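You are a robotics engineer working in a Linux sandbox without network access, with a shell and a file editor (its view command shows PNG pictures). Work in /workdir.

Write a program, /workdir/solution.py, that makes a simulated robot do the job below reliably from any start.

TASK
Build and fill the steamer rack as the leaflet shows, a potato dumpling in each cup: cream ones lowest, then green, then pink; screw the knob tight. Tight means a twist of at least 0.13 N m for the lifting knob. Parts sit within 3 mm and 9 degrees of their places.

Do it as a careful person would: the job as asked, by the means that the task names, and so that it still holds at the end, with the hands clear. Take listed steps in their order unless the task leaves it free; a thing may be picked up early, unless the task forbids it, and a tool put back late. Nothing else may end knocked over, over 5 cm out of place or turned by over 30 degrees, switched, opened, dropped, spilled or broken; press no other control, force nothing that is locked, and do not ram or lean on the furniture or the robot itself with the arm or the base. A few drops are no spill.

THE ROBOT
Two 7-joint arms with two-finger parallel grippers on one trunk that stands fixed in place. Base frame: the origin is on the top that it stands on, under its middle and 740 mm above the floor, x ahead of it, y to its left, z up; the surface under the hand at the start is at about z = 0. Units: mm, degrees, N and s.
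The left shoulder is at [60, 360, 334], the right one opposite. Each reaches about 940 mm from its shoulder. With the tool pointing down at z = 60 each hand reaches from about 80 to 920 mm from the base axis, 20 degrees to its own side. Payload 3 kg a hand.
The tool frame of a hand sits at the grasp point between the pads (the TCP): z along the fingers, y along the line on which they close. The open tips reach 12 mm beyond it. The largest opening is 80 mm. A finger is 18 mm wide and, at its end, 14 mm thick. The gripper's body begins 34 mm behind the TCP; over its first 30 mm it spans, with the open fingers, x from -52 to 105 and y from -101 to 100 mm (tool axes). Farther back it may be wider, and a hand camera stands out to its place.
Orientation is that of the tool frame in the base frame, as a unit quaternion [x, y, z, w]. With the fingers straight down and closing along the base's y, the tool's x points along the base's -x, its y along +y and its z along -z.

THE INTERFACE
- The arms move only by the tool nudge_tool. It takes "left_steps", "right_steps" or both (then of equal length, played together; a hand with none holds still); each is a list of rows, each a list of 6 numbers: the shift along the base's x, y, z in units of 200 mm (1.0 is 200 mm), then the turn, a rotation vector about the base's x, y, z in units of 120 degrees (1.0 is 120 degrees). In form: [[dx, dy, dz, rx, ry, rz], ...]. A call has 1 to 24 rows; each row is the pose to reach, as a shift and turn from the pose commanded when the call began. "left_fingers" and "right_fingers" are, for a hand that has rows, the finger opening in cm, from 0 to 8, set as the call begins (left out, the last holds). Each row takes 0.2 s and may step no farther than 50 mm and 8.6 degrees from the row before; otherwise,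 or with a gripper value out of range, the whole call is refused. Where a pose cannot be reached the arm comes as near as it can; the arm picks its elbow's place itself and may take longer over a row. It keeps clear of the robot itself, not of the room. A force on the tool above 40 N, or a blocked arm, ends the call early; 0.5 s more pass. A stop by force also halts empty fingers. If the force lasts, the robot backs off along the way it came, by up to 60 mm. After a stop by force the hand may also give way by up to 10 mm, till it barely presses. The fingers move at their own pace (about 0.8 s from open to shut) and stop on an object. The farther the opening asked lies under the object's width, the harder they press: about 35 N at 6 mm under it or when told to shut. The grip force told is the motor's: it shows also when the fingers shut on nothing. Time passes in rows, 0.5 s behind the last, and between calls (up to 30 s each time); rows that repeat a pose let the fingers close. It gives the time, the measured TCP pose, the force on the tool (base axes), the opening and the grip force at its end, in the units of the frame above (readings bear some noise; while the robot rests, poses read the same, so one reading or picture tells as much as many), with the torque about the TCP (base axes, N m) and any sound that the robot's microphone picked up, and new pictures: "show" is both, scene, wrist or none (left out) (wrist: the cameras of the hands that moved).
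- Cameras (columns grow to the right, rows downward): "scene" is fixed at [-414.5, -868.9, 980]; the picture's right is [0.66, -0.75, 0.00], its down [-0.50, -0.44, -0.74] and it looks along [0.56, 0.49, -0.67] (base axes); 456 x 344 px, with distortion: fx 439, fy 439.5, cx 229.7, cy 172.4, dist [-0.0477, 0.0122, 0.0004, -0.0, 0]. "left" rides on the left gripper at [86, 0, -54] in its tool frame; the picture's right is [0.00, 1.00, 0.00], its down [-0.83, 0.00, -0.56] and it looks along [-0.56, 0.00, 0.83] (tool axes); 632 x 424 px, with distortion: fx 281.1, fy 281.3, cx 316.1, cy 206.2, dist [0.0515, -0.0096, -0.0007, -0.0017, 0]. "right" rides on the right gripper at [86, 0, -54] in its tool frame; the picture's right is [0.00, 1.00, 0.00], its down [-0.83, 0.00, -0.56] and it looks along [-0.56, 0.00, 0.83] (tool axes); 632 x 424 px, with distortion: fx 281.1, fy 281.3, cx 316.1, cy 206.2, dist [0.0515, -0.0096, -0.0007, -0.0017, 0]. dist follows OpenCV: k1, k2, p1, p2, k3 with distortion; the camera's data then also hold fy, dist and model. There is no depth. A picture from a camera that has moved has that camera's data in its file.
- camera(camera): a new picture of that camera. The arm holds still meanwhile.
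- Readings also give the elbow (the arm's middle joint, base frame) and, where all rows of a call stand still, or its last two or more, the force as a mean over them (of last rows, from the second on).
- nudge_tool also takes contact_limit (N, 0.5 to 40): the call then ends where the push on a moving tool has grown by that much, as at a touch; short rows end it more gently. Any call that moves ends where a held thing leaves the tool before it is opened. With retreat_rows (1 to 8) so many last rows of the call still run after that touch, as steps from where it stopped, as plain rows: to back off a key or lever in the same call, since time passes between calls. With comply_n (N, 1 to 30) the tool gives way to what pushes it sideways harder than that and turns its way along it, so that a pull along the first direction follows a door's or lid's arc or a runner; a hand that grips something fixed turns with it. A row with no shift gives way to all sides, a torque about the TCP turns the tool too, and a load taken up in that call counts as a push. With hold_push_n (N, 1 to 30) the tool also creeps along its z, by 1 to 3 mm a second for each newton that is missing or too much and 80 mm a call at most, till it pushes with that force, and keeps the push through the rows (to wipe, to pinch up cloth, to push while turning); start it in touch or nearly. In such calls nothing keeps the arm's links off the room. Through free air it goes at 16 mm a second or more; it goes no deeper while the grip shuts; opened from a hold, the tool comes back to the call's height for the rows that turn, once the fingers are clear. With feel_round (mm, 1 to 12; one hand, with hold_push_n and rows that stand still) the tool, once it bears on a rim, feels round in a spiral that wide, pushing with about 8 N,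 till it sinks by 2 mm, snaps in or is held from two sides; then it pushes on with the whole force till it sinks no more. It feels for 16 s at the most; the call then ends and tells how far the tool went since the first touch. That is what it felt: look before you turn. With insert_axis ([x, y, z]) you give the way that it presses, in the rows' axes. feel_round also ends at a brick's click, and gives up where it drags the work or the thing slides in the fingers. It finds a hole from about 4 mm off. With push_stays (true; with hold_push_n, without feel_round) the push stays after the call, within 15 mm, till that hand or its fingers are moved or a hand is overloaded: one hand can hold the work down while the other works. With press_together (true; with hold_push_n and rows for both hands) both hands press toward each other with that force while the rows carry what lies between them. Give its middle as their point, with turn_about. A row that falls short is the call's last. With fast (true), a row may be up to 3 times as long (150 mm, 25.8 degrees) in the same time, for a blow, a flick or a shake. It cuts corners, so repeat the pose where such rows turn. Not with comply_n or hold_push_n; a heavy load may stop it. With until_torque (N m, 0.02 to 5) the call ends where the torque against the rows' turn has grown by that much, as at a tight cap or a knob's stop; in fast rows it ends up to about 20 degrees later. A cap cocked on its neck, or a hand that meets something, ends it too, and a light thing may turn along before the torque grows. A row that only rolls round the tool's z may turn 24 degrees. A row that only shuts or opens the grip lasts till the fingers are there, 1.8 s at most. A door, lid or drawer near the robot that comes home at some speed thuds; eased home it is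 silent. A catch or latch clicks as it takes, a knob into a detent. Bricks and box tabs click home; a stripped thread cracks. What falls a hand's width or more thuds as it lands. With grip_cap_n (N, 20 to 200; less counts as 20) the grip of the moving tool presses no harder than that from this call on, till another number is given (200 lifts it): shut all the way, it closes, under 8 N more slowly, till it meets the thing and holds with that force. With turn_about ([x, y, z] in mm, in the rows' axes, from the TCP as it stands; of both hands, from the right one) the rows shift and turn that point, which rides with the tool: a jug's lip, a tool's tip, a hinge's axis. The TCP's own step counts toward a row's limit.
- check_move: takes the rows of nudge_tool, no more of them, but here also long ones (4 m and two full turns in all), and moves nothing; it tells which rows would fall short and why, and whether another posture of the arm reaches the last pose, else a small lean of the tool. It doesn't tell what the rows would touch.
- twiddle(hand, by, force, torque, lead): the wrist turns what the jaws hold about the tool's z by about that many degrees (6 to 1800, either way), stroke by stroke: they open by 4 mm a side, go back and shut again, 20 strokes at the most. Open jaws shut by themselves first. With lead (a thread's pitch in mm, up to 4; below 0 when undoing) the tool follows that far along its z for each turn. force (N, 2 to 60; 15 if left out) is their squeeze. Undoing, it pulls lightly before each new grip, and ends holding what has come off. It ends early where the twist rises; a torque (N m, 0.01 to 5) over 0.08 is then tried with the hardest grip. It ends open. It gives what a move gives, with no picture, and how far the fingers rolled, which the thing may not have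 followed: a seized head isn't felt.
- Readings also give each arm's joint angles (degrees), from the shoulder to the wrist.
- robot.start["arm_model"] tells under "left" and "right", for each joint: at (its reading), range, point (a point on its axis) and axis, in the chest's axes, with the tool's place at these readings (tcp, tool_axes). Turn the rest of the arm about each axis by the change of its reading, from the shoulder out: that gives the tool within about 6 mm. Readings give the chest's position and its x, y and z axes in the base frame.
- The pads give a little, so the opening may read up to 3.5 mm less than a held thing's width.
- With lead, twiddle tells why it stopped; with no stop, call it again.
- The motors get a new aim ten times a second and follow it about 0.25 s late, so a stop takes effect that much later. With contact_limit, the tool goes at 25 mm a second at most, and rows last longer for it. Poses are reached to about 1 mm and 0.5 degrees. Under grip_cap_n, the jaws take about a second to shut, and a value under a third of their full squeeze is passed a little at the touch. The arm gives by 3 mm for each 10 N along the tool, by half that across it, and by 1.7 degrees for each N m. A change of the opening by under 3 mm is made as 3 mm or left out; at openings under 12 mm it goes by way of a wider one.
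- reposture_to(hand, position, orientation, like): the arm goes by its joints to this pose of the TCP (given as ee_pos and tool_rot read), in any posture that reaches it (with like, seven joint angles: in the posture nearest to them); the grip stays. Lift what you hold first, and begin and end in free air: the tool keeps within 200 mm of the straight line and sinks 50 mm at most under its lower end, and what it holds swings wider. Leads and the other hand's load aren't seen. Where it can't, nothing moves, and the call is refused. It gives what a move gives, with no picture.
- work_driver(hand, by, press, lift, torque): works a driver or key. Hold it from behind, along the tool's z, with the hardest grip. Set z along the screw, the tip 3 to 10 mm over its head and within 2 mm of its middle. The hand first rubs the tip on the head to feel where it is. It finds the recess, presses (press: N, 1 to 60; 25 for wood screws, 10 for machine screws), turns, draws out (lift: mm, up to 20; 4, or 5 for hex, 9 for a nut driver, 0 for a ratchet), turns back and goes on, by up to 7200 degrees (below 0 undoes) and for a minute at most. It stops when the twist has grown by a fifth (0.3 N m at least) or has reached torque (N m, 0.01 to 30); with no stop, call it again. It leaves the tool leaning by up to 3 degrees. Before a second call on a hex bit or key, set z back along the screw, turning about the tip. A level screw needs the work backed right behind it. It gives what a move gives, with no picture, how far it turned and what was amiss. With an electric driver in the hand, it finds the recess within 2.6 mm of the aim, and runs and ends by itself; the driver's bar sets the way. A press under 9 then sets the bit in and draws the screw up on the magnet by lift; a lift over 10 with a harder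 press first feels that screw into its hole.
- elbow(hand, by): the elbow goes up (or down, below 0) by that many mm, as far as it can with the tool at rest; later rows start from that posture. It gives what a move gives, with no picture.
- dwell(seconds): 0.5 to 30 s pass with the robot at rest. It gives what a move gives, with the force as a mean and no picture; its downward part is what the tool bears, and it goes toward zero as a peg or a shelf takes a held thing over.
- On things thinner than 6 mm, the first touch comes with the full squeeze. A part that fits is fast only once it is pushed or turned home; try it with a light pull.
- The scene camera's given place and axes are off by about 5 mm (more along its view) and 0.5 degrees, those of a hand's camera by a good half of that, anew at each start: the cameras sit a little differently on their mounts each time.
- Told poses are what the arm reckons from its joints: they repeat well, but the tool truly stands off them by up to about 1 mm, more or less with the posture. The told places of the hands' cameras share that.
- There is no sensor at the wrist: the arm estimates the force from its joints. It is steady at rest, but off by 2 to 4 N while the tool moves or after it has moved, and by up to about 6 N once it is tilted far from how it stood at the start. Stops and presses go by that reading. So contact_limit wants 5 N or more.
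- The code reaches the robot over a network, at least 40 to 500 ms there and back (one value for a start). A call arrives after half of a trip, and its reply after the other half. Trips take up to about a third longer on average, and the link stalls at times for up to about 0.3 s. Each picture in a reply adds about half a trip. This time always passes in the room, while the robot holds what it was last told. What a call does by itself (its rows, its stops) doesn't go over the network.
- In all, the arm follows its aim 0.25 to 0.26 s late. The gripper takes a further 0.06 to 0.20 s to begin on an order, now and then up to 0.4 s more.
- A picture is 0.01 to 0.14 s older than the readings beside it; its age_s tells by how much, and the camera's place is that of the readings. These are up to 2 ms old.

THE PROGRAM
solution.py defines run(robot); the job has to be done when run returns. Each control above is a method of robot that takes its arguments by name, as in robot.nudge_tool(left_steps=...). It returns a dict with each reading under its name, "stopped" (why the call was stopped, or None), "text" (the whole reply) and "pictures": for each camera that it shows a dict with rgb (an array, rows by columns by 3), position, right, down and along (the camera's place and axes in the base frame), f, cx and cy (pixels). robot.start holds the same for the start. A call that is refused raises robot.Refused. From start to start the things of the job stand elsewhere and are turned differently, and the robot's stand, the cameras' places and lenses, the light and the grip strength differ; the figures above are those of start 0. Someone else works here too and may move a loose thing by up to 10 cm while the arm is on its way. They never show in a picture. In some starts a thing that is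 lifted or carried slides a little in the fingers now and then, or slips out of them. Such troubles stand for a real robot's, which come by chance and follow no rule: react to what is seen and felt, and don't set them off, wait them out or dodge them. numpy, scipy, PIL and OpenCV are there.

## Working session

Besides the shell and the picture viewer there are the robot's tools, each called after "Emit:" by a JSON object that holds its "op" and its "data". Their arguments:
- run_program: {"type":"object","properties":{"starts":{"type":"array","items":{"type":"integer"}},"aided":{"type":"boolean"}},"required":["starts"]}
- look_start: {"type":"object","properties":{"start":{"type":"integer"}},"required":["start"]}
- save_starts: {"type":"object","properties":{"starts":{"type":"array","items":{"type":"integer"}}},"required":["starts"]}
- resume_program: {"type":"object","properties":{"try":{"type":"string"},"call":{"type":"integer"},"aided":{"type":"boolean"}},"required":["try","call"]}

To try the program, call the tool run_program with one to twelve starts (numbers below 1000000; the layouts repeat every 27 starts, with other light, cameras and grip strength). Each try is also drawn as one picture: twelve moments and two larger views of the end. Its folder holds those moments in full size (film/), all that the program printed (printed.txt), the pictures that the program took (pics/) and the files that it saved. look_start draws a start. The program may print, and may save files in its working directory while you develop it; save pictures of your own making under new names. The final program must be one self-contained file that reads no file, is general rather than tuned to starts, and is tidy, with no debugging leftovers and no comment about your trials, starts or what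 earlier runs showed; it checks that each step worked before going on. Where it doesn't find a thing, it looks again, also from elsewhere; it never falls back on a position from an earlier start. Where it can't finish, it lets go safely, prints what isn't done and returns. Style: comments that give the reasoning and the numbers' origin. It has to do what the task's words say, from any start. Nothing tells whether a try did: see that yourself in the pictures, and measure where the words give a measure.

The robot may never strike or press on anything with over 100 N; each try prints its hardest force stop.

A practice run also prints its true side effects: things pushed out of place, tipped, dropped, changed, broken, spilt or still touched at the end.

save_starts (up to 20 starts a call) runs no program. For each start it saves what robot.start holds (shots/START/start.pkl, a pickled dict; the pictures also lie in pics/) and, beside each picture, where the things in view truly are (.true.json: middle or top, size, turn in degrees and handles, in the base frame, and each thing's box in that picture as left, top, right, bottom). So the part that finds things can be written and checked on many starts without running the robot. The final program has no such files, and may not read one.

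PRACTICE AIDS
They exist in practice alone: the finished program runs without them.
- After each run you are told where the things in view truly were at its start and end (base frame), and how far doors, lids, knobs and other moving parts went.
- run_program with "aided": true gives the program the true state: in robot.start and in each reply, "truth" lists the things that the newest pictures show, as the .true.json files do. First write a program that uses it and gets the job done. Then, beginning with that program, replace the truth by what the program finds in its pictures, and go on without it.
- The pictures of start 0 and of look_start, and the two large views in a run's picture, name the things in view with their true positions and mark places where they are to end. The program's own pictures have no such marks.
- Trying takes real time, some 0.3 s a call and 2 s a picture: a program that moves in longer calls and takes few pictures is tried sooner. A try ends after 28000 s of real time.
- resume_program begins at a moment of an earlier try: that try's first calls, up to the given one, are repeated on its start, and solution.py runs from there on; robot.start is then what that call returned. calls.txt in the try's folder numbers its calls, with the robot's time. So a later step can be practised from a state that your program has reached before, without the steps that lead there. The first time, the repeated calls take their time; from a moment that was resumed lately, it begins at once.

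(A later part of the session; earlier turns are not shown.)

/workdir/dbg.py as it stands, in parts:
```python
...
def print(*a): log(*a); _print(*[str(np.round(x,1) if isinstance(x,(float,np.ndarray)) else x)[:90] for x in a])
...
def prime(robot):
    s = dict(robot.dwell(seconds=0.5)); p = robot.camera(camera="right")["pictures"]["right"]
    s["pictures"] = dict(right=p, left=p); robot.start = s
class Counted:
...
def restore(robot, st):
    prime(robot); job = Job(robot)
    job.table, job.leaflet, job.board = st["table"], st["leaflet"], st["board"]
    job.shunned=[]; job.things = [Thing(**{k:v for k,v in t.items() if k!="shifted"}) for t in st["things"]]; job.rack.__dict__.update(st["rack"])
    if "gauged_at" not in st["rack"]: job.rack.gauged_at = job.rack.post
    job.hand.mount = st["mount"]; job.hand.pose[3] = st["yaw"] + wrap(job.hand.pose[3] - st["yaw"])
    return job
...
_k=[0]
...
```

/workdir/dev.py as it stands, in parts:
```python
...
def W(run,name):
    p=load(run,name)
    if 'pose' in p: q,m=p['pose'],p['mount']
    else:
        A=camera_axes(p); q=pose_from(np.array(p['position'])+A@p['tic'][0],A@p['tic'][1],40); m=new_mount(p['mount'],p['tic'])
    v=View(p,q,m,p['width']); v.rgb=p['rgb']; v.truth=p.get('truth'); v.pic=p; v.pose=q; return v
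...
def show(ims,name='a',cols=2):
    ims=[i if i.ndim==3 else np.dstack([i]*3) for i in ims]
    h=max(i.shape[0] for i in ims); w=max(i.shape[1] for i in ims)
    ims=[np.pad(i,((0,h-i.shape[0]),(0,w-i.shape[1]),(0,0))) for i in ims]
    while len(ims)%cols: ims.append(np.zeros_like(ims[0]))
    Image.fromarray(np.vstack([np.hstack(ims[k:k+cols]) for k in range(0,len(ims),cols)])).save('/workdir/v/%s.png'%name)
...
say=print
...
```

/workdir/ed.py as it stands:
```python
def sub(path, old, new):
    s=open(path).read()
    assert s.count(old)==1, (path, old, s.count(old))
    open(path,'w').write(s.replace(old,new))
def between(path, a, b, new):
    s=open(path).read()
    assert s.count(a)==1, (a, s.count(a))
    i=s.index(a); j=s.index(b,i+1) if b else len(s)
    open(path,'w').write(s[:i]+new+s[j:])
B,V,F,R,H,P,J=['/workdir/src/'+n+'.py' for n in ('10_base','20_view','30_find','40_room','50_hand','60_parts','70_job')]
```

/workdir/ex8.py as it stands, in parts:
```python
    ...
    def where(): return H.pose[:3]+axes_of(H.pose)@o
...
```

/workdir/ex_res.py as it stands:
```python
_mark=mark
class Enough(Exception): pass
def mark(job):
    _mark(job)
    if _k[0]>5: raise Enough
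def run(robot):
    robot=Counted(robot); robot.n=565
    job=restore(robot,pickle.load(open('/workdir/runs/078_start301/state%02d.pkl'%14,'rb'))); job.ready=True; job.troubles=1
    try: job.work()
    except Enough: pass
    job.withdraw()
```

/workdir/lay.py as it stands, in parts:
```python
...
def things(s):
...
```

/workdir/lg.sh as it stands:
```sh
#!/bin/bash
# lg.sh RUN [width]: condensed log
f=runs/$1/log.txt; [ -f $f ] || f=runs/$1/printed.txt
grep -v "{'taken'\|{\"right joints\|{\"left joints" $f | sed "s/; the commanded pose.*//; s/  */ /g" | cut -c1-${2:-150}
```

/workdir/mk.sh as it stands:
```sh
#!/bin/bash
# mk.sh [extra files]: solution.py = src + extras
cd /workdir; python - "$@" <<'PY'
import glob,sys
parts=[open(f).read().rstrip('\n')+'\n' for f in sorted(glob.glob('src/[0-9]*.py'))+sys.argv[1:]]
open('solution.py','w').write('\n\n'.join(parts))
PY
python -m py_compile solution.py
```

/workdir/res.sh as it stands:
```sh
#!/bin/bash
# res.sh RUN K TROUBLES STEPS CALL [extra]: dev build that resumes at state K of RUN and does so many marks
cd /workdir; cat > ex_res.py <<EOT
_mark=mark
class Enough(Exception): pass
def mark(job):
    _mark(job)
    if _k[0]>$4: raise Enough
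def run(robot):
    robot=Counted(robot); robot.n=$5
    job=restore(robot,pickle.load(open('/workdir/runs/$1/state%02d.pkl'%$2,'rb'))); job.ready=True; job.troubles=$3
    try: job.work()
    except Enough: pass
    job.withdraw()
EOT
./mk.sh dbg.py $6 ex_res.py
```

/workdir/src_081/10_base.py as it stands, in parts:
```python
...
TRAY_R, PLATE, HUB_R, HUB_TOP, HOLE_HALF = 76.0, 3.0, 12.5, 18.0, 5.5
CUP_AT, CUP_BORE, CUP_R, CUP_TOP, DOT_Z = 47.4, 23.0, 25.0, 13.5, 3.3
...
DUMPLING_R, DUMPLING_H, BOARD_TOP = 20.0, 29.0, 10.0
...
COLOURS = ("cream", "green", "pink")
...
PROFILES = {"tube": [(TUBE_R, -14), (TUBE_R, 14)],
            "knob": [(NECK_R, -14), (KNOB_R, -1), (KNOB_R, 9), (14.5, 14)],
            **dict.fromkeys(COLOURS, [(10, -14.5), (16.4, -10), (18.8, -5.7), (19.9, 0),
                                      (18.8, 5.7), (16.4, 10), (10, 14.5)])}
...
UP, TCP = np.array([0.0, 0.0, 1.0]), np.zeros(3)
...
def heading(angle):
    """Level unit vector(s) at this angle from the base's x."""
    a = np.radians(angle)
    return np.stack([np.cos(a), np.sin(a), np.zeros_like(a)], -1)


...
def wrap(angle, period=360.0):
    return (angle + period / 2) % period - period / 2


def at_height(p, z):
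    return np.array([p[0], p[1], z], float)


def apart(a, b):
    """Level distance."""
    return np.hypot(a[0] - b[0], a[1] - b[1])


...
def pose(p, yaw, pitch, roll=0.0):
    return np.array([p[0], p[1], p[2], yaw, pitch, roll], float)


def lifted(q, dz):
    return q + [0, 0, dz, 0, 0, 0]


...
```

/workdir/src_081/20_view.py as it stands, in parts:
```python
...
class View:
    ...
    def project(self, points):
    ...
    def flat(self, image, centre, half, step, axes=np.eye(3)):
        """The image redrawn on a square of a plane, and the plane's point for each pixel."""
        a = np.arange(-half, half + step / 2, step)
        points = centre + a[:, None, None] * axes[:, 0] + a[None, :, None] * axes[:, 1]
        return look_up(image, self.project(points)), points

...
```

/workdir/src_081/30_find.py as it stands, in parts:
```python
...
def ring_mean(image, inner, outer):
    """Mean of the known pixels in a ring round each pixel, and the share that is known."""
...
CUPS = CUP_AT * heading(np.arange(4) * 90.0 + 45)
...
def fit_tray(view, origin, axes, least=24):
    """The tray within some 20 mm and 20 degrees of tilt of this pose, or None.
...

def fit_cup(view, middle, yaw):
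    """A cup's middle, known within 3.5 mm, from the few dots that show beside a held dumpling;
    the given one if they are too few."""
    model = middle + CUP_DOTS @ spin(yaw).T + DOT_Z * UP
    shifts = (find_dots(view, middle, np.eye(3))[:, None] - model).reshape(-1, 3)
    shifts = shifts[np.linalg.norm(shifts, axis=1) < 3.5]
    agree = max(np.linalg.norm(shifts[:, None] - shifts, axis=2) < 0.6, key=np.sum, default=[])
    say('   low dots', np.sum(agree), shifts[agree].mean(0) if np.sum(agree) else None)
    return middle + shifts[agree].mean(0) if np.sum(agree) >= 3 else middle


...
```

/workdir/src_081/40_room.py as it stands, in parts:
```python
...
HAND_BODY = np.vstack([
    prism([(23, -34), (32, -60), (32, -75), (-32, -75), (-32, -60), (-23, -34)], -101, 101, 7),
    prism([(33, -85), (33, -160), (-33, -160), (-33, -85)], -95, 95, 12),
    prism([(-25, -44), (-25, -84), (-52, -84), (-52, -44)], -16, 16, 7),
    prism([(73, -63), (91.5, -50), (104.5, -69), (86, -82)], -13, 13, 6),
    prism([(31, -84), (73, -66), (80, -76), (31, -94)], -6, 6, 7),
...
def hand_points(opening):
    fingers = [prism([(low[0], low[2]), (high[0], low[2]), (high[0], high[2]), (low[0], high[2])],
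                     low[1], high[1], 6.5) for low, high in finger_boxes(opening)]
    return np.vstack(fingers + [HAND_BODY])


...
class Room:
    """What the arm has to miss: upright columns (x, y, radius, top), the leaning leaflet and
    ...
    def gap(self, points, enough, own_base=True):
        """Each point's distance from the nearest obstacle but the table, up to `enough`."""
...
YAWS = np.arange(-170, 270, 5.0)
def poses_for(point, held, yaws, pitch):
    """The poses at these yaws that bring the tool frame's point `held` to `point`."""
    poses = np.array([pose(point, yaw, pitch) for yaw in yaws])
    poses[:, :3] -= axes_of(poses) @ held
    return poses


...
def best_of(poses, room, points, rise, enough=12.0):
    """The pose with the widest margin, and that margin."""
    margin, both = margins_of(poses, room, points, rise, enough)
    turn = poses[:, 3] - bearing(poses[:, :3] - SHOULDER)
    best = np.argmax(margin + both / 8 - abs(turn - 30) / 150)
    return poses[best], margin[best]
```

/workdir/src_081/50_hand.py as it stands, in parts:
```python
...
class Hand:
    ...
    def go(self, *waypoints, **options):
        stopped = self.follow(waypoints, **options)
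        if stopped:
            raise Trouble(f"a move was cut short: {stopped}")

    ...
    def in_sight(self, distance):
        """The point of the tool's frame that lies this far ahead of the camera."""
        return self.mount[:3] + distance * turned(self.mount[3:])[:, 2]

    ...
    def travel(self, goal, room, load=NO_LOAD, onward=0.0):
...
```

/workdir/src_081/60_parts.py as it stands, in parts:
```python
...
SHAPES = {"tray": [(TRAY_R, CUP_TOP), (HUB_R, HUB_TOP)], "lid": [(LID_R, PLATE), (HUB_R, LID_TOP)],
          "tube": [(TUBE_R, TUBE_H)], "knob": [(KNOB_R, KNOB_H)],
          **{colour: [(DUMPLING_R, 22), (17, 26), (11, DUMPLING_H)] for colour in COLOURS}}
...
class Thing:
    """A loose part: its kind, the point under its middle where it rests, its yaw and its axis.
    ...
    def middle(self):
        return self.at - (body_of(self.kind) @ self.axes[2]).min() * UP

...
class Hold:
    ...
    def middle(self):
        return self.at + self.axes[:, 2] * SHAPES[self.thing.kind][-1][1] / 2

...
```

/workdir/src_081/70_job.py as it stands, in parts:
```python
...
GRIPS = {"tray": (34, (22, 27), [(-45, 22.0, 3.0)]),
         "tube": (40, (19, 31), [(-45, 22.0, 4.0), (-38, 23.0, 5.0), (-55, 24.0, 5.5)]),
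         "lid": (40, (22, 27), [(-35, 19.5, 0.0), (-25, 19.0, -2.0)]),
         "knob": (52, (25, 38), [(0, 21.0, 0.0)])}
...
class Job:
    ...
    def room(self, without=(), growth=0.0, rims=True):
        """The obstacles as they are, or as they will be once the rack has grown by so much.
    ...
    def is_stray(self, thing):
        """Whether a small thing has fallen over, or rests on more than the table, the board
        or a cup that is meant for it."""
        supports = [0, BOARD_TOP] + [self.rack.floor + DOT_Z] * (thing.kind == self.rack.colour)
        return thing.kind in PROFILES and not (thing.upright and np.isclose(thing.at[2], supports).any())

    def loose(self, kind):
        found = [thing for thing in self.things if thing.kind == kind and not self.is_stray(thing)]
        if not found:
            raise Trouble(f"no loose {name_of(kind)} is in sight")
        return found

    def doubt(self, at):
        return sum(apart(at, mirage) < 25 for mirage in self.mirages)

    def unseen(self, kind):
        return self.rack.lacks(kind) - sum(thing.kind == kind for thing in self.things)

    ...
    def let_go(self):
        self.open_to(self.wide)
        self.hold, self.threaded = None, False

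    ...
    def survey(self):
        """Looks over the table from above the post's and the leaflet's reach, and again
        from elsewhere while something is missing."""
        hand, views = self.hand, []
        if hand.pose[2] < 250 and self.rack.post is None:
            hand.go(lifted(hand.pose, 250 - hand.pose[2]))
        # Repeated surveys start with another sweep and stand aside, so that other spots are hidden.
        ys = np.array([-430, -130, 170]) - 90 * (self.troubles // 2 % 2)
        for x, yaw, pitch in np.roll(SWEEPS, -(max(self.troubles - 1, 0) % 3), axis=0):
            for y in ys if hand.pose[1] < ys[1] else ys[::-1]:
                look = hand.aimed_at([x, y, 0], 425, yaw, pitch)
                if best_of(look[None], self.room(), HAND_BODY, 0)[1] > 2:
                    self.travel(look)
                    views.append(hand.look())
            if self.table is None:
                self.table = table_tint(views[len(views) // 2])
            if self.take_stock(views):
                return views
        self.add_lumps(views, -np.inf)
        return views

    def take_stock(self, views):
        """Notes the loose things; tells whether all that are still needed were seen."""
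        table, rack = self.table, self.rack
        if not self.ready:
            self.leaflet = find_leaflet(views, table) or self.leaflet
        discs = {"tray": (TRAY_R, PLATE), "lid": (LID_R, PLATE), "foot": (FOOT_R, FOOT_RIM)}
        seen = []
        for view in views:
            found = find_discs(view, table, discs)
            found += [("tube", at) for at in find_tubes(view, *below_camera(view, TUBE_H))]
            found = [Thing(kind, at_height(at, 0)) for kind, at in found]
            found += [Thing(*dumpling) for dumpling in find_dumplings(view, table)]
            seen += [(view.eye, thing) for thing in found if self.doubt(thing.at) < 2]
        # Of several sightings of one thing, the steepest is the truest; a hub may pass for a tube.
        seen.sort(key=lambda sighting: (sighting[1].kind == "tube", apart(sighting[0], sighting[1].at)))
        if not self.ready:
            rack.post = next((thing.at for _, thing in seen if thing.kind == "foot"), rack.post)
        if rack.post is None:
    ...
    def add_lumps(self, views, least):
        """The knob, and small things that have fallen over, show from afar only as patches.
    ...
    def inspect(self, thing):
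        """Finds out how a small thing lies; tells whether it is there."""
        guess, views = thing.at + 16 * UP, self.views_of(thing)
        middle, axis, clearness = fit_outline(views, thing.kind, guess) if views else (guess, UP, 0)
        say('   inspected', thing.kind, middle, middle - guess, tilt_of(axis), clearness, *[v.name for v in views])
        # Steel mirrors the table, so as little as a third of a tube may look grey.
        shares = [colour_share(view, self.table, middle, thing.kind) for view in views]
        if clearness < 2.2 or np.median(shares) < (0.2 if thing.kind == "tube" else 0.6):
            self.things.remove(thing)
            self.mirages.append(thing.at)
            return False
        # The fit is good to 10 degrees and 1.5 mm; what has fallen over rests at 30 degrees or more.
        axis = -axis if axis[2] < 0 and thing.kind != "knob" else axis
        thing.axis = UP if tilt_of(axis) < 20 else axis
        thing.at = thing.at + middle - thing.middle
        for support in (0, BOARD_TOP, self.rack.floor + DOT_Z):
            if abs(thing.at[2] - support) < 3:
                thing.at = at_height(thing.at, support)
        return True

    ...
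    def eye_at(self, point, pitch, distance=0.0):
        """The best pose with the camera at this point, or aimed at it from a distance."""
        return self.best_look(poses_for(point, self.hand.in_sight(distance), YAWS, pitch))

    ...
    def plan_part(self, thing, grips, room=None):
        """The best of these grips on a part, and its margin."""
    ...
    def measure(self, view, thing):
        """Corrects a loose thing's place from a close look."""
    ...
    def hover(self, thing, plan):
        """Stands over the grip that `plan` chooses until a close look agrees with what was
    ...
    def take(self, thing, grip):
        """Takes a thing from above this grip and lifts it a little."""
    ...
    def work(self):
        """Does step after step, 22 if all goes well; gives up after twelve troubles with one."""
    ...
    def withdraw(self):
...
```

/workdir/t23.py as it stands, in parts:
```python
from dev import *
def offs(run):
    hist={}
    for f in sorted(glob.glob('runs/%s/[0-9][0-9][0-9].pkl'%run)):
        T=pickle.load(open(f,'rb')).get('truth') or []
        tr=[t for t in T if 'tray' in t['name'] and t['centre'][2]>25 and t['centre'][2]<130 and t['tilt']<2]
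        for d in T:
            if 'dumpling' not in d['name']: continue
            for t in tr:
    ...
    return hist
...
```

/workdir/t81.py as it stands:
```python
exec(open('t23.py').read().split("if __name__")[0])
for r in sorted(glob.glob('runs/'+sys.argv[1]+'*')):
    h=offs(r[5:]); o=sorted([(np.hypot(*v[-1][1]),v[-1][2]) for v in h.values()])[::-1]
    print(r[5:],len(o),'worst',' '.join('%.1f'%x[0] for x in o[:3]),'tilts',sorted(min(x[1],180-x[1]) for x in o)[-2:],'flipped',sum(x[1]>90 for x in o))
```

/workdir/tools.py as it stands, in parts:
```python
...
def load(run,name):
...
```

View /workdir/v/a.png

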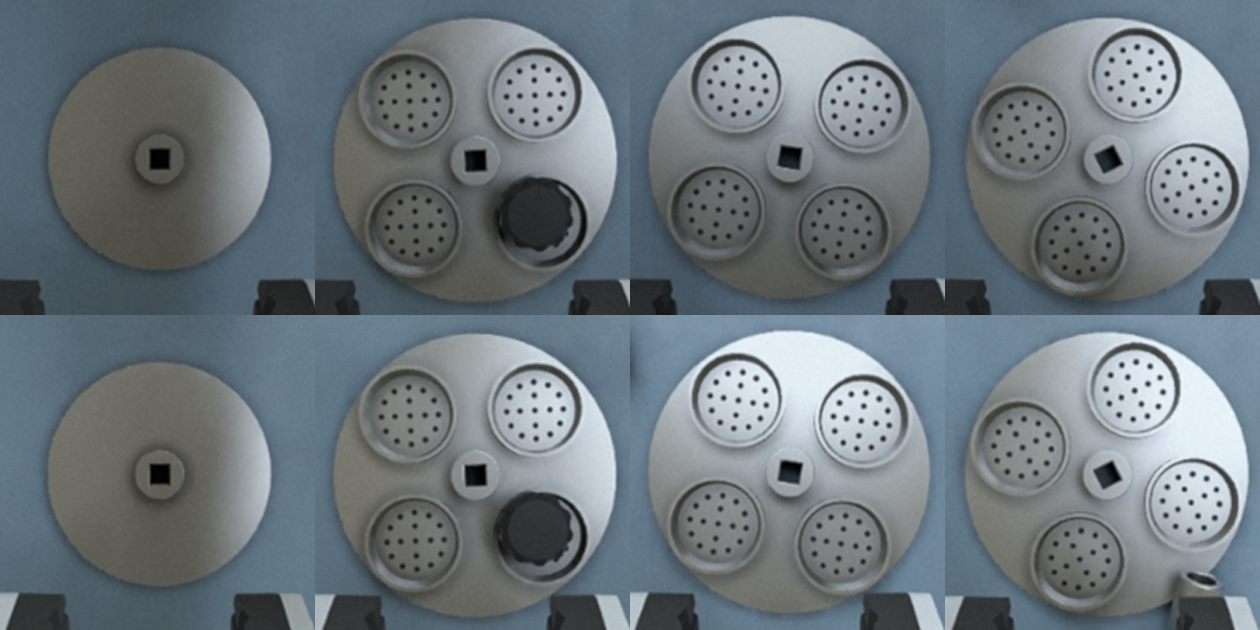

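```bash
cd /workdir && cat > e16.py <<'EOF'
from ed import *
sub(F,'''def fit_cup(view, middle, yaw):''','''def find_black_patch(view, middle, radius):
    """Where the knob lies on a steel disc that is seen from straight above, or None."""
    grey, points = view.flat(view.grey, middle + 20 * UP, radius, 2.0)
    out = np.linalg.norm((points - middle)[..., :2], axis=2)
    grey[(out < HUB_R) | (out > radius - 5)] = np.nan
    shade, shown = ring_mean(grey, 0, 5)
    depth = np.where(shown > 0.6, np.nanpercentile(grey, 25) - shade, 0)
    say('   black', depth.max())
    return points[depth > 0.8 * depth.max()].mean(0) if depth.max() > 0.45 else None


def find_covered_cup(view, middle):
    """The middle of a cup of this tray in which something hides the perforations, or None."""
    tray = fit_tray(view, middle, np.eye(3))
    if tray is None:
        return None
    counts = np.bincount(cKDTree(CUPS).query(tray.model)[1], minlength=4)
    say('   cup dots', counts)
    return tray.origin + tray.axes @ CUPS[counts.argmin()] if counts.min() < 12 else None


def fit_cup(view, middle, yaw):''')
sub(J,'''        supports = [0, BOARD_TOP] + [self.rack.floor + DOT_Z] * (thing.kind == self.rack.colour)
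        return thing.kind in PROFILES and not (thing.upright and np.isclose(thing.at[2], supports).any())
''','''        supports = [0, BOARD_TOP] + [self.rack.floor + DOT_Z] * (thing.kind == self.rack.colour)
        return thing.kind in PROFILES and not (
            thing.upright and np.isclose(thing.at[2], supports).any()
            and all(apart(thing.at, disc.at) > SHAPES[disc.kind][0][0] for disc in self.discs()))

    def discs(self):
        return [thing for thing in self.things if thing.kind not in PROFILES]
''')
sub(J,'''                return views
        self.add_lumps(views, -np.inf)
        return views
''','''                return views
        self.search_discs()
        self.add_lumps(views, -np.inf)
        return views

    def search_discs(self):
        """What has fallen onto a loose tray or the lid shows only from close above."""
        for disc in self.discs():
            missing = [kind for kind in ("knob", "tube", *COLOURS) if self.unseen(kind) > 0]
            looks = poses_for(disc.at + 230 * UP, self.hand.in_sight(0), YAWS, -34)
            look, margin = best_of(looks, self.room(), HAND_BODY, 0)
            if missing and margin > 2:
                self.travel(look)
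                view = self.hand.look()
                for kind in missing:
                    at = (find_black_patch(view, disc.at, SHAPES[disc.kind][0][0]) if kind == "knob"
                          else find_covered_cup(view, disc.at))
                    if at is not None and self.doubt(at) < 2 and all(
                            apart(at, thing.at) > 20 for thing in self.things):
                        self.things.append(Thing(kind, at_height(at, PLATE), axis=None))
''')
EOF
python3 e16.py; grep -n "self.grey" src/20_view.py | head -4; cat > t117.py <<'EOF'
from dev import *
st=pickle.load(open('runs/082_start316/state00.pkl','rb')); discs=[t for t in st['things'] if t['kind'] not in PROFILES]
for run,tag in (('082_start316','a'),('083_start316','b')):
    for k,d in enumerate(discs):
        v=W(run,tag+str(k)); print(tag,k,find_black_patch(v,d['at'],SHAPES[d['kind']][0][0]),find_covered_cup(v,d['at']))
print([ (t['name'],t['centre']) for t in W('082_start316','a1').truth if 'knob' in t['name']])
EOF
python3 t117.py
```

```text
32:        self.grey = self.log.mean(2)
69:        return np.isfinite(look_up(self.grey, self.project(points))).all()
78:        free = np.ones(self.grey.shape, np.float32)
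   black 0.23776245
a 0 None None
   black 0.78006625
   cup dots [17  2 17 17]
a 1 [444.85  20.63  20.  ] [432.64  27.71   0.23]
   black 0.17937326
   cup dots [17 17 17 17]
a 2 None None
   black 0.27346087
   cup dots [17 17 17 17]
a 3 None None
   black 0.21918821
b 0 None None
   black 0.7615607
   cup dots [17  3 17 17]
b 1 [444.22  21.53  20.  ] [432.49  27.6    0.07]
   black 0.1904912
   cup dots [17 17 17 17]
b 2 None None
   black 0.24041843
   cup dots [17 17 17 17]
b 3 None None
[]
```

```bash
cd /workdir && cat > ex_fresh.py <<'EOF'
_mark=mark
class Enough(Exception): pass
def mark(job):
    _mark(job)
    if job.rack.parts: raise Enough
def run(robot):
    robot=Counted(robot); robot.n=126; prime(robot); job=Job(robot)
    job.hand.go(lifted(job.hand.pose,20))
    try: job.work()
    except Enough: pass
    job.withdraw()
EOF
./mk.sh dbg.py ex_fresh.py
```

```text
(no output)
```

Emit:
{"op": "resume_program", "data": {"try": "081_start316", "call": 126, "aided": true}}

```text
start 316: the program ran to its end; ended at 548 s after 157 calls; force stops 0; side effects: none; picture: runs/084_start316/film.png
truly, at the start (base frame, mm): steamer foot middle [373.0, -229.0, 94.0], turned -84.0 degrees; plain dumpling middle [250.0, -615.0, 25.0], turned -70.0 degrees; plain dumpling middle [385.0, -566.0, 25.0], turned -70.0 degrees; plain dumpling middle [318.0, -591.0, 25.0], turned -70.0 degrees; plain dumpling middle [203.0, -488.0, 25.0], turned -70.0 degrees; steamer tray middle [246.0, -15.0, 9.0], turned -88.0 degrees; spacer tube middle [242.0, -142.0, 14.0], turned -100.0 degrees; spinach dumpling middle [362.0, -502.0, 25.0], turned -70.0 degrees; spinach dumpling middle [315.0, -374.0, 25.0], turned -70.0 degrees; spinach dumpling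 middle [227.0, -552.0, 25.0], turned -70.0 degrees; spinach dumpling middle [294.0, -527.0, 25.0], turned -70.0 degrees; steamer tray middle [458.0, -12.0, 9.0], turned -102.0 degrees; spacer tube middle [179.0, -214.0, 14.0], turned -60.0 degrees; beet dumpling middle [271.0, -463.0, 25.0], turned -70.0 degrees; beet dumpling middle [338.0, -438.0, 25.0], turned -70.0 degrees; beet dumpling middle [180.0, -424.0, 25.0], turned -70.0 degrees
truly, at the end (base frame, mm): steamer foot middle [396.0, -219.0, 94.0], turned -67.0 degrees; plain dumpling middle [250.0, -615.0, 25.0], turned -70.0 degrees; plain dumpling middle [385.0, -566.0, 25.0], turned -70.0 degrees; plain dumpling middle [318.0, -591.0, 25.0], turned -70.0 degrees; plain dumpling middle [203.0, -488.0, 25.0], turned -70.0 degrees; steamer tray middle [246.0, -15.0, 9.0], turned -88.0 degrees; spacer tube middle [242.0, -142.0, 14.0], turned -100.0 degrees; spinach dumpling middle [362.0, -502.0, 25.0], turned -70.0 degrees; spinach dumpling middle [315.0, -374.0, 25.0], turned -70.0 degrees; spinach dumpling middle [227.0, -552.0, 25.0], turned -70.0 degrees; spinach dumpling middle [294.0, -527.0, 25.0], turned -70.0 degrees; steamer tray middle [396.0, -219.0, 33.0], turned 110.0 degrees; spacer tube middle [179.0, -214.0, 14.0], turned -60.0 degrees; beet dumpling middle [271.0, -463.0, 25.0], turned -70.0 degrees; beet dumpling middle [338.0, -438.0, 25.0], turned -70.0 degrees; beet dumpling middle [180.0, -424.0, 25.0], turned -70.0 degrees
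```

```bash
cd /workdir && ./lg.sh $(ls runs | tail -1) 170 | head -70
```

```text
 lumps knob 0.8 0.55 [ 616. -540. 0.]
 lumps knob 0.8 0.5 [ 614. -538. 0.]
 lumps knob 0.8 0.5 [ 614. -538. 0.]
 lumps knob 0.8 0.46 [ 64. -452. 0.]
 black 0.21
 black 0.74
 lumps knob 0.8 0.48 [142. 416. 0.]
 post [0.3 2.8 0. ] 22.01
# 0 tray call 190 pic 19 t 370.2 cpu 65
 inspected knob [436.22 20.07 16.09] [-7.21 0.31 -2.91] 0.0 2.79 020 021 022
 inspected knob [435.89 19.91 16.15] [-0.33 -0.16 0.15] 0.0 2.53 023 024 025
 regrip knob [435.89 19.91 0. ] [0. 0. 1.] [435.73 19.33 31.68 75. -25. 0. ] 3.5
 grip [435.73 19.33 31.68 75. -25. 0. ] [-0.53 -0.03 0.22] 34.1 31.8
 aside [364. 74.15 0. ] 36.89 [363.54 73.42 31.96 85. -25. 0. ] 11.0
# 1 tray call 226 pic 25 t 448.3 cpu 77
 inspected knob [363.81 74.83 13.16] [ 0.04 0.68 -2.84] 0.0 3.05 026 027 028
 post [0. 0.2 0. ] 0.69
 seen tray [458.36 -11.71 -0.05] [-1.97 2. -0.05] -12.61
 seen tray [457.7 -11.31 0.07] [-0.66 0.4 0.07] -12.52
 grip [454.77 -10.66 22. 167.48 -45. 0. ] [-0.17 -0.54 -0.2 ] 24.2 32.1
 in hand [ 0.03 -0.37 -0.02] [ 0.17 0.1 -0.01]
 lowest [ 398.51 -216.72 96.82 23. -45.07 0.31] 51
 in hand [-0.01 0.01 0.01] [ 0.02 -0.01 0.02]
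 in hand [ 0. 0. -0.01] [0. 0.01 0.01]
 stud [array([ 0.39, -0.9 , 189. ]), array([ 0.41, -0.91, 189. ])] [ -0.39 -0.18 176.78]
 in hand [0.08 0.03 0.01] [ 0.11 -0.23 0.01]
 wiggled [ 0.2 0.55 167.89] [-0.6 -1.3 -1. ]
 lowered [ 0.1 0.55 75.79] [-2.1 -0.8 -1.3]
 seated [0.23 0.31 0.11] -3.29 0.09
# 2 tube call 281 pic 38 t 545.0 cpu 85
```

```bash
cd /workdir && cat > e17.py <<'EOF'
from ed import *
sub(J,'''            looks = poses_for(disc.at + 230 * UP, self.hand.in_sight(0), YAWS, -34)
            look, margin = best_of(looks, self.room(), HAND_BODY, 0)
            if missing and margin > 2:
                self.travel(look)
                view = self.hand.look()
                for kind in missing:
                    at = (find_black_patch(view, disc.at, SHAPES[disc.kind][0][0]) if kind == "knob"
                          else find_covered_cup(view, disc.at))
                    if at is not None and self.doubt(at) < 2 and all(
                            apart(at, thing.at) > 20 for thing in self.things):
                        self.things.append(Thing(kind, at_height(at, PLATE), axis=None))
''','''            looks = poses_for(disc.at + 230 * UP, self.hand.in_sight(0), YAWS, -34)
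            look, margin = best_of(looks, self.room(), HAND_BODY, 0)
            if not missing or margin < 2:
                continue
            try:
                self.travel(look)
            except NoWay:
                continue
            view = self.hand.look()
            for kind in missing:
                at = (find_black_patch(view, disc.at, SHAPES[disc.kind][0][0]) if kind == "knob"
                      else find_covered_cup(view, disc.at))
                if (at is not None and self.doubt(at) < 2
                        and all(apart(at, thing.at) > 20 for thing in self.things)):
                    self.things.append(Thing(kind, at_height(at, PLATE), axis=None))
''')
sub(F,'''    """Where the knob lies on a steel disc that is seen from straight above, or None."""''','''    """Where the knob lies on a steel disc that is seen from straight above, or None.
    It is darker than the disc's shaded side by 0.75; a cup's shadow by 0.25."""''')
sub(F,'''depth.max() > 0.45 else''','''depth.max() > 0.4 else''')
EOF
python3 e17.py; ./res.sh 084_start316 2 0 99 281
```

```text
(no output)
```

Emit:
{"op": "resume_program", "data": {"try": "084_start316", "call": 281, "aided": true}}

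```text
start 316: the program ran to its end; ended at 1938 s after 694 calls; force stops 0; side effects: none; picture: runs/085_start316/film.png
truly, at the start (base frame, mm): steamer foot middle [373.0, -229.0, 94.0], turned -84.0 degrees; plain dumpling middle [250.0, -615.0, 25.0], turned -70.0 degrees; plain dumpling middle [385.0, -566.0, 25.0], turned -70.0 degrees; plain dumpling middle [318.0, -591.0, 25.0], turned -70.0 degrees; plain dumpling middle [203.0, -488.0, 25.0], turned -70.0 degrees; steamer tray middle [246.0, -15.0, 9.0], turned -88.0 degrees; spacer tube middle [242.0, -142.0, 14.0], turned -100.0 degrees; spinach dumpling middle [362.0, -502.0, 25.0], turned -70.0 degrees; spinach dumpling middle [315.0, -374.0, 25.0], turned -70.0 degrees; spinach dumpling middle [227.0, -552.0, 25.0], turned -70.0 degrees; spinach dumpling middle [294.0, -527.0, 25.0], turned -70.0 degrees; steamer tray middle [458.0, -12.0, 9.0], turned -102.0 degrees; spacer tube middle [179.0, -214.0, 14.0], turned -60.0 degrees; beet dumpling middle [271.0, -463.0, 25.0], turned -70.0 degrees; beet dumpling middle [338.0, -438.0, 25.0], turned -70.0 degrees; beet dumpling middle [180.0, -424.0, 25.0], turned -70.0 degrees
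truly, at the end (base frame, mm): steamer foot middle [396.0, -219.0, 94.0], turned -67.0 degrees; plain dumpling middle [377.0, -262.0, 41.0], turned -116.0 degrees; steamer tray middle [396.0, -219.0, 79.0], turned -157.0 degrees; spinach dumpling middle [378.0, -262.0, 87.0], turned -106.0 degrees; steamer tray middle [395.0, -219.0, 33.0], turned 113.0 degrees; beet dumpling middle [352.0, -201.0, 133.0], turned 42.0 degrees; beet dumpling middle [378.0, -262.0, 133.0], turned -147.0 degrees; steamer tray middle [395.0, -219.0, 125.0], turned -67.0 degrees; drip cover middle [396.0, -218.0, 169.0], turned -156.0 degrees; lifting knob middle [396.0, -219.0, 190.0], turned -136.0 degrees; steamer leaflet middle [671.0, -298.0, 133.0], turned -91.0 degrees
```

```bash
cd /workdir && r=$(ls runs | tail -1); grep -E "square up|pushed|seated|drag|Looking|stand |aside|  ! " runs/$r/log.txt | sed "s/  */ /g" | cut -c1-170 | head -24; python3 t81.py ${r:0:3} | cut -c1-200; cat > ex_disc3.py <<'EOF'
_mark=mark
class Enough(Exception): pass
def mark(job):
    _mark(job)
    if _k[0]>7 or job.rack.parts: raise Enough
def run(robot):
    robot=Counted(robot); robot.n=226; job=restore(robot,pickle.load(open('/workdir/runs/084_start316/state01.pkl','rb'))); hand=job.hand; job.ready=True
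    tray=min(job.discs(),key=lambda d:apart(d.at,[246,-15,0]))
    job.travel(job.eye_at(at_height(tray.at,200),-34)); job.measure(hand.look(),tray)
    aim=tray.at+47*heading(wrap(tray.yaw,90)-45)
    try:
        tube=min(job.loose("tube"),key=lambda t:apart(t.at,aim))
        job.take(tube,job.hover(tube,lambda: job.plan_part(tube,GRIPS["tube"][2]))); h=job.hold
        ps=poses_for(aim+26*UP,h.middle,YAWS,min(hand.pose[4]+80,35))
        place,m=best_of(ps,job.room(job.discs()),hand_points(40),50); say('drop',aim,place,m)
        job.travel(lifted(place,35),35); hand.go(place,stride=5,contact_limit=10); job.let_go(); hand.go(lifted(hand.pose,60))
    except Trouble as t: say(t)
    job.troubles=1
    try: job.work()
    except Enough: pass
    job.withdraw()
EOF
./mk.sh dbg.py ex_disc3.py
```

```text
 square up -3.29 [ 417.39 -174.33 46.55 64.4 -45. 0. ] 4.7
 pushed 6.45 7.18 58.3
 seated [-0.33 0.61 0.08] -0.57 0.09
 seated [0.49 0.42 0.03] -0.14 0.16
 seated [-0.38 0.52 0.28] -0.19 0.09
 ! 969 twiddle 1917.5 {'stopped': 'the twist at the wrist rose to the torque asked for'}
 ! 970 twiddle 1930.5 {'stopped': 'the twist at the wrist rose to the torque asked for'}
085_start316 8 worst 2.0 1.6 1.6 tilts [0, 0] flipped 0
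```

Emit:
{"op": "resume_program", "data": {"try": "084_start316", "call": 226, "aided": true}}

```text
start 316: the program ran to its end; ended at 651 s after 119 calls; force stops 0; side effects: none; picture: runs/086_start316/film.png
truly, at the start (base frame, mm): steamer foot middle [373.0, -229.0, 94.0], turned -84.0 degrees; plain dumpling middle [250.0, -615.0, 25.0], turned -70.0 degrees; plain dumpling middle [385.0, -566.0, 25.0], turned -70.0 degrees; plain dumpling middle [318.0, -591.0, 25.0], turned -70.0 degrees; plain dumpling middle [203.0, -488.0, 25.0], turned -70.0 degrees; steamer tray middle [246.0, -15.0, 9.0], turned -88.0 degrees; spacer tube middle [242.0, -142.0, 14.0], turned -100.0 degrees; spinach dumpling middle [362.0, -502.0, 25.0], turned -70.0 degrees; spinach dumpling middle [315.0, -374.0, 25.0], turned -70.0 degrees; spinach dumpling middle [227.0, -552.0, 25.0], turned -70.0 degrees; spinach dumpling middle [294.0, -527.0, 25.0], turned -70.0 degrees; steamer tray middle [458.0, -12.0, 9.0], turned -102.0 degrees; spacer tube middle [179.0, -214.0, 14.0], turned -60.0 degrees; beet dumpling middle [271.0, -463.0, 25.0], turned -70.0 degrees; beet dumpling middle [338.0, -438.0, 25.0], turned -70.0 degrees; beet dumpling middle [180.0, -424.0, 25.0], turned -70.0 degrees
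truly, at the end (base frame, mm): steamer foot middle [396.0, -219.0, 94.0], turned -67.0 degrees; plain dumpling middle [250.0, -615.0, 25.0], turned -70.0 degrees; plain dumpling middle [385.0, -566.0, 25.0], turned -70.0 degrees; plain dumpling middle [318.0, -591.0, 25.0], turned -70.0 degrees; plain dumpling middle [203.0, -488.0, 25.0], turned -70.0 degrees; steamer tray middle [246.0, -15.0, 9.0], turned -88.0 degrees; spacer tube middle [283.0, -49.0, 14.0], turned 64.0 degrees; spinach dumpling middle [362.0, -502.0, 25.0], turned -70.0 degrees; spinach dumpling middle [315.0, -374.0, 25.0], turned -70.0 degrees; spinach dumpling middle [227.0, -552.0, 25.0], turned -70.0 degrees; spinach dumpling middle [294.0, -527.0, 25.0], turned -70.0 degrees; steamer tray middle [396.0, -218.0, 33.0], turned 113.0 degrees; spacer tube middle [179.0, -214.0, 14.0], turned -60.0 degrees; beet dumpling middle [271.0, -463.0, 25.0], turned -70.0 degrees; beet dumpling middle [338.0, -438.0, 25.0], turned -70.0 degrees; beet dumpling middle [180.0, -424.0, 25.0], turned -70.0 degrees
```

```bash
cd /workdir && ./lg.sh $(ls runs | tail -1) 170 | head -70
```

```text
 seen tray [246.23 -15.14 0.01] [-2.06 -0.09 0.01] 1.3
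 rings [-0.36 -1.17 -2.03] 2.57 1.01
 seen tube [ 242.43 -142.11 28. ] [-0.6 -1.28 28. ] 0.0
 grip [ 245.7 -139.81 22. 35. -45. 0. ] [0.2 0.01 0.9 ] 22.1 32.4
drop [280.21 -47.62 0. ] [287.55 -50.91 31.65 155. 34.95 0. ] 11.0
 post [-0.1 0.3 0. ] 0.26
 seated
 lumps tube 0.8 0.85 [ 612. -532. 0.]
 lumps knob 0.8 1.0 [364. 72. 0.]
# 0 tray call 272 pic 10 t 513.2 cpu 10
 inspected tube [ 599.72 -518.84 26.44] [-12.28 13.16 10.44] 55.63 3.08 011 012 013
 inspected knob [363.86 75.02 13.57] [-0.14 3.02 -2.43] 0.0 3.07 014 015 016
 post [ 0.1 -0.1 0. ] 0.09
 seen tray [458.51 -11.8 0.08] [-1.87 1.78 0.08] -12.57
 seen tray [457.55 -11.5 0.16] [-0.95 0.3 0.16] -12.57
 grip [454.62 -10.84 22. 167.43 -45. 0. ] [ 0.08 0.34 -0.4 ] 24.2 32.3
 in hand [0.23 0.6 0.21] [0.25 0.08 0.02]
 lowest [ 398.44 -216.71 96.38 22.16 -45.19 -0.1 ] 51
 in hand [-0.01 0.02 0.01] [-0.04 -0.01 0.02]
 in hand [ 0. -0. 0.01] [ 0. -0.02 0. ]
 stud [array([ 0.5 , -0.82, 189. ]), array([ 0.5 , -0.82, 189. ])] [ -0.47 -0.06 177.21]
 in hand [ 0.01 -0.02 -0.04] [-0.11 0.03 0.01]
 wiggled [ 0.04 0.34 167.67] [-3.1 -1.1 -1. ]
 lowered [-0.1 0.32 75.48] [-2. 0.4 -0.7]
 seated [0.11 0.41 0.09] 0.36 0.19
# 1 tube call 343 pic 26 t 647.5 cpu 21
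```

```bash
cd /workdir && cat > t118.py <<'EOF'
from dev import *
ims=[]
for n in ('008','011','012','013'):
    v=W('086_start316',n); im=v.rgb.copy()
    for p,c in (([612,-532,18],(255,0,0)),([599.7,-518.8,26.4],(0,255,0))):
        cv2.circle(im,tuple(int(x) for x in v.project(np.array(p,float))),3,c,1)
    ims.append(im)
show(ims)
st=pickle.load(open('runs/086_start316/state00.pkl','rb')); print(st['leaflet'])
EOF
python3 t118.py; grep -n "def on_table" -A8 src/*.py | cut -c1-140; grep -n "^def find_leaflet" -A48 src/30_find.py | cut -c1-120
```

```text
(array([ 580.96, -301.  ,    0.  ]), array([ 1.  , -0.01,  0.  ]), np.float64(215.0))
src/30_find.py:6:def on_table(point):
src/30_find.py-7-    """Whether this lies ahead of the robot's bases and within the table's edges."""
src/30_find.py-8-    return 60 < point[0] < BACK_WALL - 30 and -830 < point[1] < 425
src/30_find.py-9-
src/30_find.py-10-
src/30_find.py-11-def not_table(view, table):
src/30_find.py-12-    """1 where a pixel shows anything but the table; NaN behind the fingers."""
src/30_find.py-13-    warmth = view.tints(table)[..., 0]
src/30_find.py-14-    glare = view.log.min(2) > np.log(235)
313:def find_leaflet(views, table):
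314-    """Middle, backward direction and half width of the leaflet's lower edge, or None.
315-    It is the first long stretch of paper that is met on the way out from the robot."""
316-    step, middle = 3.0, np.array([500.0, -200.0, 0.0])
317-    flats = [view.flat(not_table(view, table), middle, 480, step) for view in views]
318-    votes, points = np.array([flat for flat, _ in flats]), flats[0][1]
319-    paper = np.nansum(votes, 0) > 0.99 * np.isfinite(votes).sum(0)
320-    unseen = np.isnan(votes).all(0)
321-    # No part is as much as 200 mm long.
322-    wide = cv2.morphologyEx((paper | unseen).astype(np.uint8), cv2.MORPH_OPEN,
323-                            np.ones((9, int(200 / step))), borderValue=0) & paper
324-    wide[(points[..., 0] < middle[0]) | (points[..., 0] > BACK_WALL - 50)] = 0
325-    columns = np.flatnonzero(wide.any(0))
326-    edge = points[wide.argmax(0)[columns], columns]
327-    best = None
328-    for angle in np.arange(-30, 30.1, 0.5) if len(edge) else ():
329-        depth = edge @ heading(angle)
330-        agree = abs(depth - depth[:, None]) < 4
331-        on_line = agree[agree.sum(1).argmax()]
332-        if best is None or on_line.sum() > len(best[1]):
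333-            best = heading(angle), edge[on_line]
334-    if best is None or len(best[1]) < 120 / step:
335-        return None
336-    # Its ends are where the table shows again behind that line.
337-    back, edge = best
338-    along, inside = np.arange(-600, 600, 5.0), edge[len(edge) // 2]
339-    probes = inside + 25 * back + along[:, None] * np.cross(UP, back)
340-    bare = np.any([look_up(not_table(view, table), view.project(probes)) < 0.5 for view in views], 0)
341-    ends = along[bare & (along < 0)].max(initial=-600), along[bare & (along > 0)].min(initial=600)
342-    if np.ptp(ends) > 600:
343-        return None
344-    return inside + np.mean(ends) * np.cross(UP, back), back, np.ptp(ends) / 2
345-
346-
347-CUPS = CUP_AT * heading(np.arange(4) * 90.0 + 45)
348-CUP_DOTS = np.vstack([[0, 0, 0], ring(8.0, 0, 4), ring(15.2, 0, 12)])
349-TRAY_DOTS = (CUPS[:, None] + CUP_DOTS).reshape(-1, 3) + DOT_Z * UP
350-
351-
352-def fit_in_cup(view, table, cup, colour):
353-    """The middle of the dumpling in this cup, or None."""
354-    middle = cup + (DOT_Z + DUMPLING_H / 2) * UP
355-    core = np.median(look_up(view.grey, view.project(middle + ring(7, 0, 12))))
356-    # The cup's wall mirrors the dumpling's colour, but at half its brightness or less;
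357-    # so what is that dark is given the tints of plain steel.
358-    lit = np.clip((view.grey - core + 0.9) / 0.4, 0, 1)[..., None]
359-    tints = lit * view.tints(table) + (1 - lit) * np.float32([0.35, 0])
360-    return fit_dumpling(view, tints, middle, colour)
361-
```

View /workdir/v/a.png

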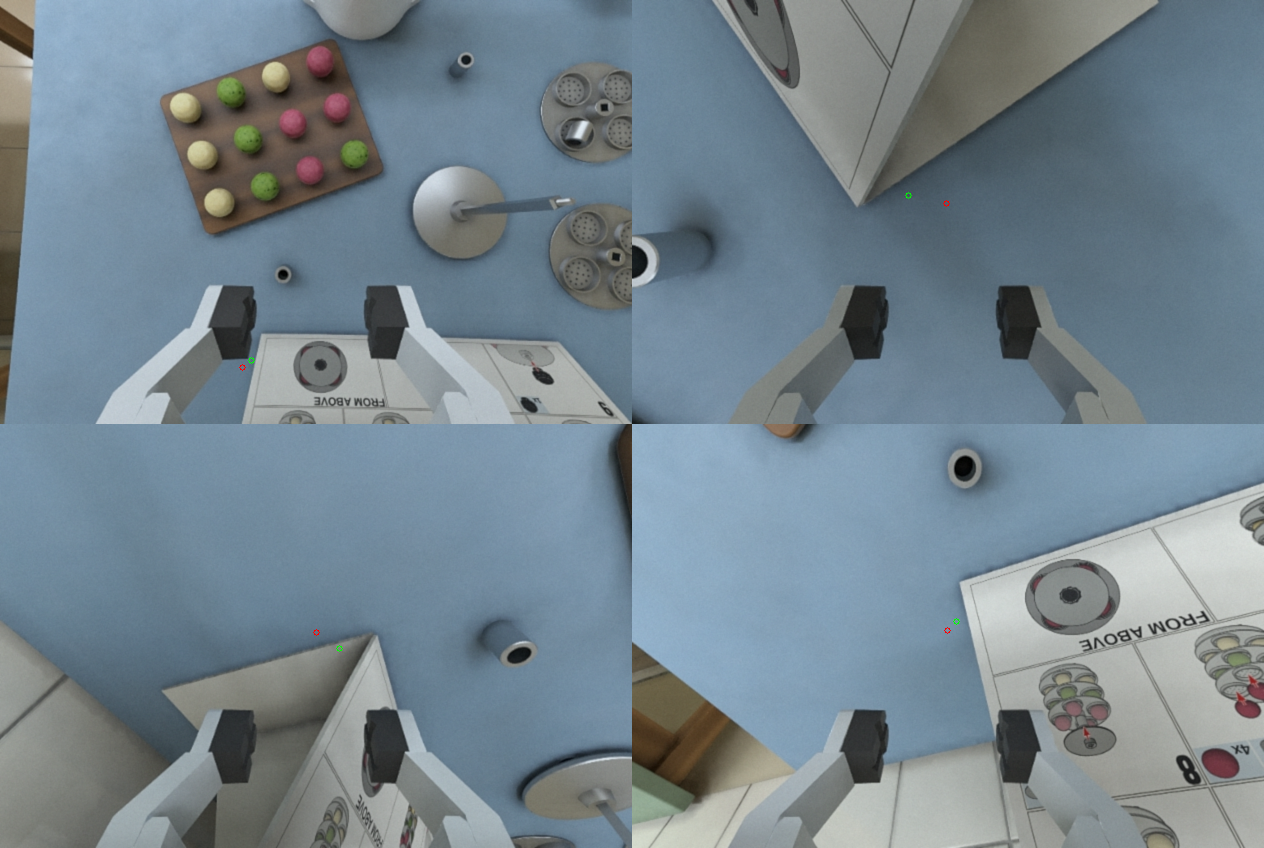

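```bash
cd /workdir && cat > e18.py <<'EOF'
from ed import *
sub(J,'''        if clearness < 2.2 or np.median(shares) < (0.2 if thing.kind == "tube" else 0.6):
''','''        # The leaflet's edges make outlines too, but a thing's middle stays 11 mm off them.
        if (clearness < 2.2 or np.median(shares) < (0.2 if thing.kind == "tube" else 0.6)
                or Room([], self.leaflet).gap(middle[None], 10)[0] < 6):
''')
EOF
python3 e18.py; sed -i 's/_k\[0\]>7 or job.rack.parts/_k[0]>9 or job.rack.parts/' ex_disc3.py; ./mk.sh dbg.py ex_disc3.py
```

```text
(no output)
```

Emit:
{"op": "resume_program", "data": {"try": "084_start316", "call": 226, "aided": true}}

```text
start 316: the program ran to its end; ended at 802 s after 201 calls; force stops 0; side effects: none; picture: runs/087_start316/film.png
truly, at the start (base frame, mm): steamer foot middle [373.0, -229.0, 94.0], turned -84.0 degrees; plain dumpling middle [250.0, -615.0, 25.0], turned -70.0 degrees; plain dumpling middle [385.0, -566.0, 25.0], turned -70.0 degrees; plain dumpling middle [318.0, -591.0, 25.0], turned -70.0 degrees; plain dumpling middle [203.0, -488.0, 25.0], turned -70.0 degrees; steamer tray middle [246.0, -15.0, 9.0], turned -88.0 degrees; spacer tube middle [242.0, -142.0, 14.0], turned -100.0 degrees; spinach dumpling middle [362.0, -502.0, 25.0], turned -70.0 degrees; spinach dumpling middle [315.0, -374.0, 25.0], turned -70.0 degrees; spinach dumpling middle [227.0, -552.0, 25.0], turned -70.0 degrees; spinach dumpling middle [294.0, -527.0, 25.0], turned -70.0 degrees; steamer tray middle [458.0, -12.0, 9.0], turned -102.0 degrees; spacer tube middle [179.0, -214.0, 14.0], turned -60.0 degrees; beet dumpling middle [271.0, -463.0, 25.0], turned -70.0 degrees; beet dumpling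 middle [338.0, -438.0, 25.0], turned -70.0 degrees; beet dumpling middle [180.0, -424.0, 25.0], turned -70.0 degrees
truly, at the end (base frame, mm): steamer foot middle [396.0, -219.0, 94.0], turned -67.0 degrees; plain dumpling middle [250.0, -615.0, 25.0], turned -70.0 degrees; plain dumpling middle [385.0, -566.0, 25.0], turned -70.0 degrees; plain dumpling middle [318.0, -591.0, 25.0], turned -70.0 degrees; plain dumpling middle [203.0, -488.0, 25.0], turned -70.0 degrees; steamer tray middle [396.0, -218.0, 33.0], turned -157.0 degrees; spacer tube middle [376.0, -264.0, 38.0], turned -6.0 degrees; spinach dumpling middle [362.0, -502.0, 25.0], turned -70.0 degrees; spinach dumpling middle [315.0, -374.0, 25.0], turned -70.0 degrees; spinach dumpling middle [227.0, -552.0, 25.0], turned -70.0 degrees; spinach dumpling middle [294.0, -527.0, 25.0], turned -70.0 degrees; steamer tray middle [458.0, -12.0, 9.0], turned -102.0 degrees; spacer tube middle [179.0, -214.0, 14.0], turned -60.0 degrees; beet dumpling middle [271.0, -463.0, 25.0], turned -70.0 degrees; beet dumpling middle [338.0, -438.0, 25.0], turned -70.0 degrees; beet dumpling middle [180.0, -424.0, 25.0], turned -70.0 degrees
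Looking again: the tube is not where it seemed to be
Looking again: the tube is not where it seemed to be
```

```bash
cd /workdir && ./lg.sh $(ls runs | tail -1) 170 | grep -v "in hand\|rings" | head -70
```

```text
 seen tray [246.35 -15.09 -0.08] [-1.95 -0.03 -0.08] 1.34
 seen tube [ 242.35 -142.18 28. ] [-0.68 -1.35 28. ] 0.0
 grip [ 245.63 -139.89 22. 35. -45. 0. ] [-0.33 0.19 0.4 ] 22.1 31.8
drop [280.35 -47.53 0. ] [287.09 -51.08 31.24 155. 34.9 0. ] 11.0
 post [0. 0.1 0. ] 0.26
 seated
 lumps tube 0.8 0.87 [ 610. -532. 0.]
 lumps knob 0.8 1.0 [362. 74. 0.]
# 0 tray call 273 pic 10 t 514.1 cpu 11
 inspected tube [ 598.15 -516.59 23.39] [-11.85 15.41 7.39] 55.25 3.18 011 012 013
Looking again: the tube is not where it seemed to be
# 1 tray call 284 pic 13 t 543.0 cpu 15
 post [-0.2 0.1 0. ] 0.72
 seated
 lumps tube 0.8 0.8 [146. 412. 0.]
 lumps knob 0.8 1.0 [364. 76. 0.]
# 2 tray call 309 pic 21 t 576.6 cpu 24
 inspected tube [132.93 422.27 28.62] [-13.07 10.27 12.62] 66.44 4.49 022 023 024
Looking again: the tube is not where it seemed to be
# 3 tray call 320 pic 24 t 597.4 cpu 30
 post [ 0.4 -0.3 0. ] -0.63
 seated
 lumps tube 0.8 0.7 [364. 72. 0.] 0.57 [144. 414. 0.]
 lumps knob 0.8 1.0 [364. 72. 0.]
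 lumps tube 0.8 0.78 [772. -68. 0.]
 lumps knob 0.8 1.0 [366. 76. 0.]
 lumps knob 0.8 1.0 [366. 76. 0.]
# 4 tray call 364 pic 38 t 671.7 cpu 61
 inspected tube [287.36 -50.84 4.03] [-14.49 12.65 -11.97] 47.77 3.21 039 040 041
 inspected knob [363.72 74.66 13.06] [-2.28 -1.34 -2.94] 0.0 3.07 042 043 044
 post [-0.2 0.4 0. ] -0.3
 seen tray [246.41 -14.81 0.41] [1.1 1.53 0.41] 1.32
 grip [246.34 -11.81 22. 91.32 -45. 0. ] [-0.34 -0.29 0.4 ] 24.2 32.0
 lowest [ 398.33 -216.77 97.09 21.93 -45.21 0.27] 51
 stud [array([ 0.43, -0.87, 189. ]), array([ 0.44, -0.88, 189. ])] [ -0.13 -0.38 176.87]
 wiggled [ 0.66 0.1 168.29] [-3.3 -1.2 -1.6]
 lowered [-0.39 0.36 75.18] [-2. -0.2 -1.3]
 seated [ 0.58 0.83 -0.08] 0.29 0.28
# 5 tube call 425 pic 53 t 798.5 cpu 75
```

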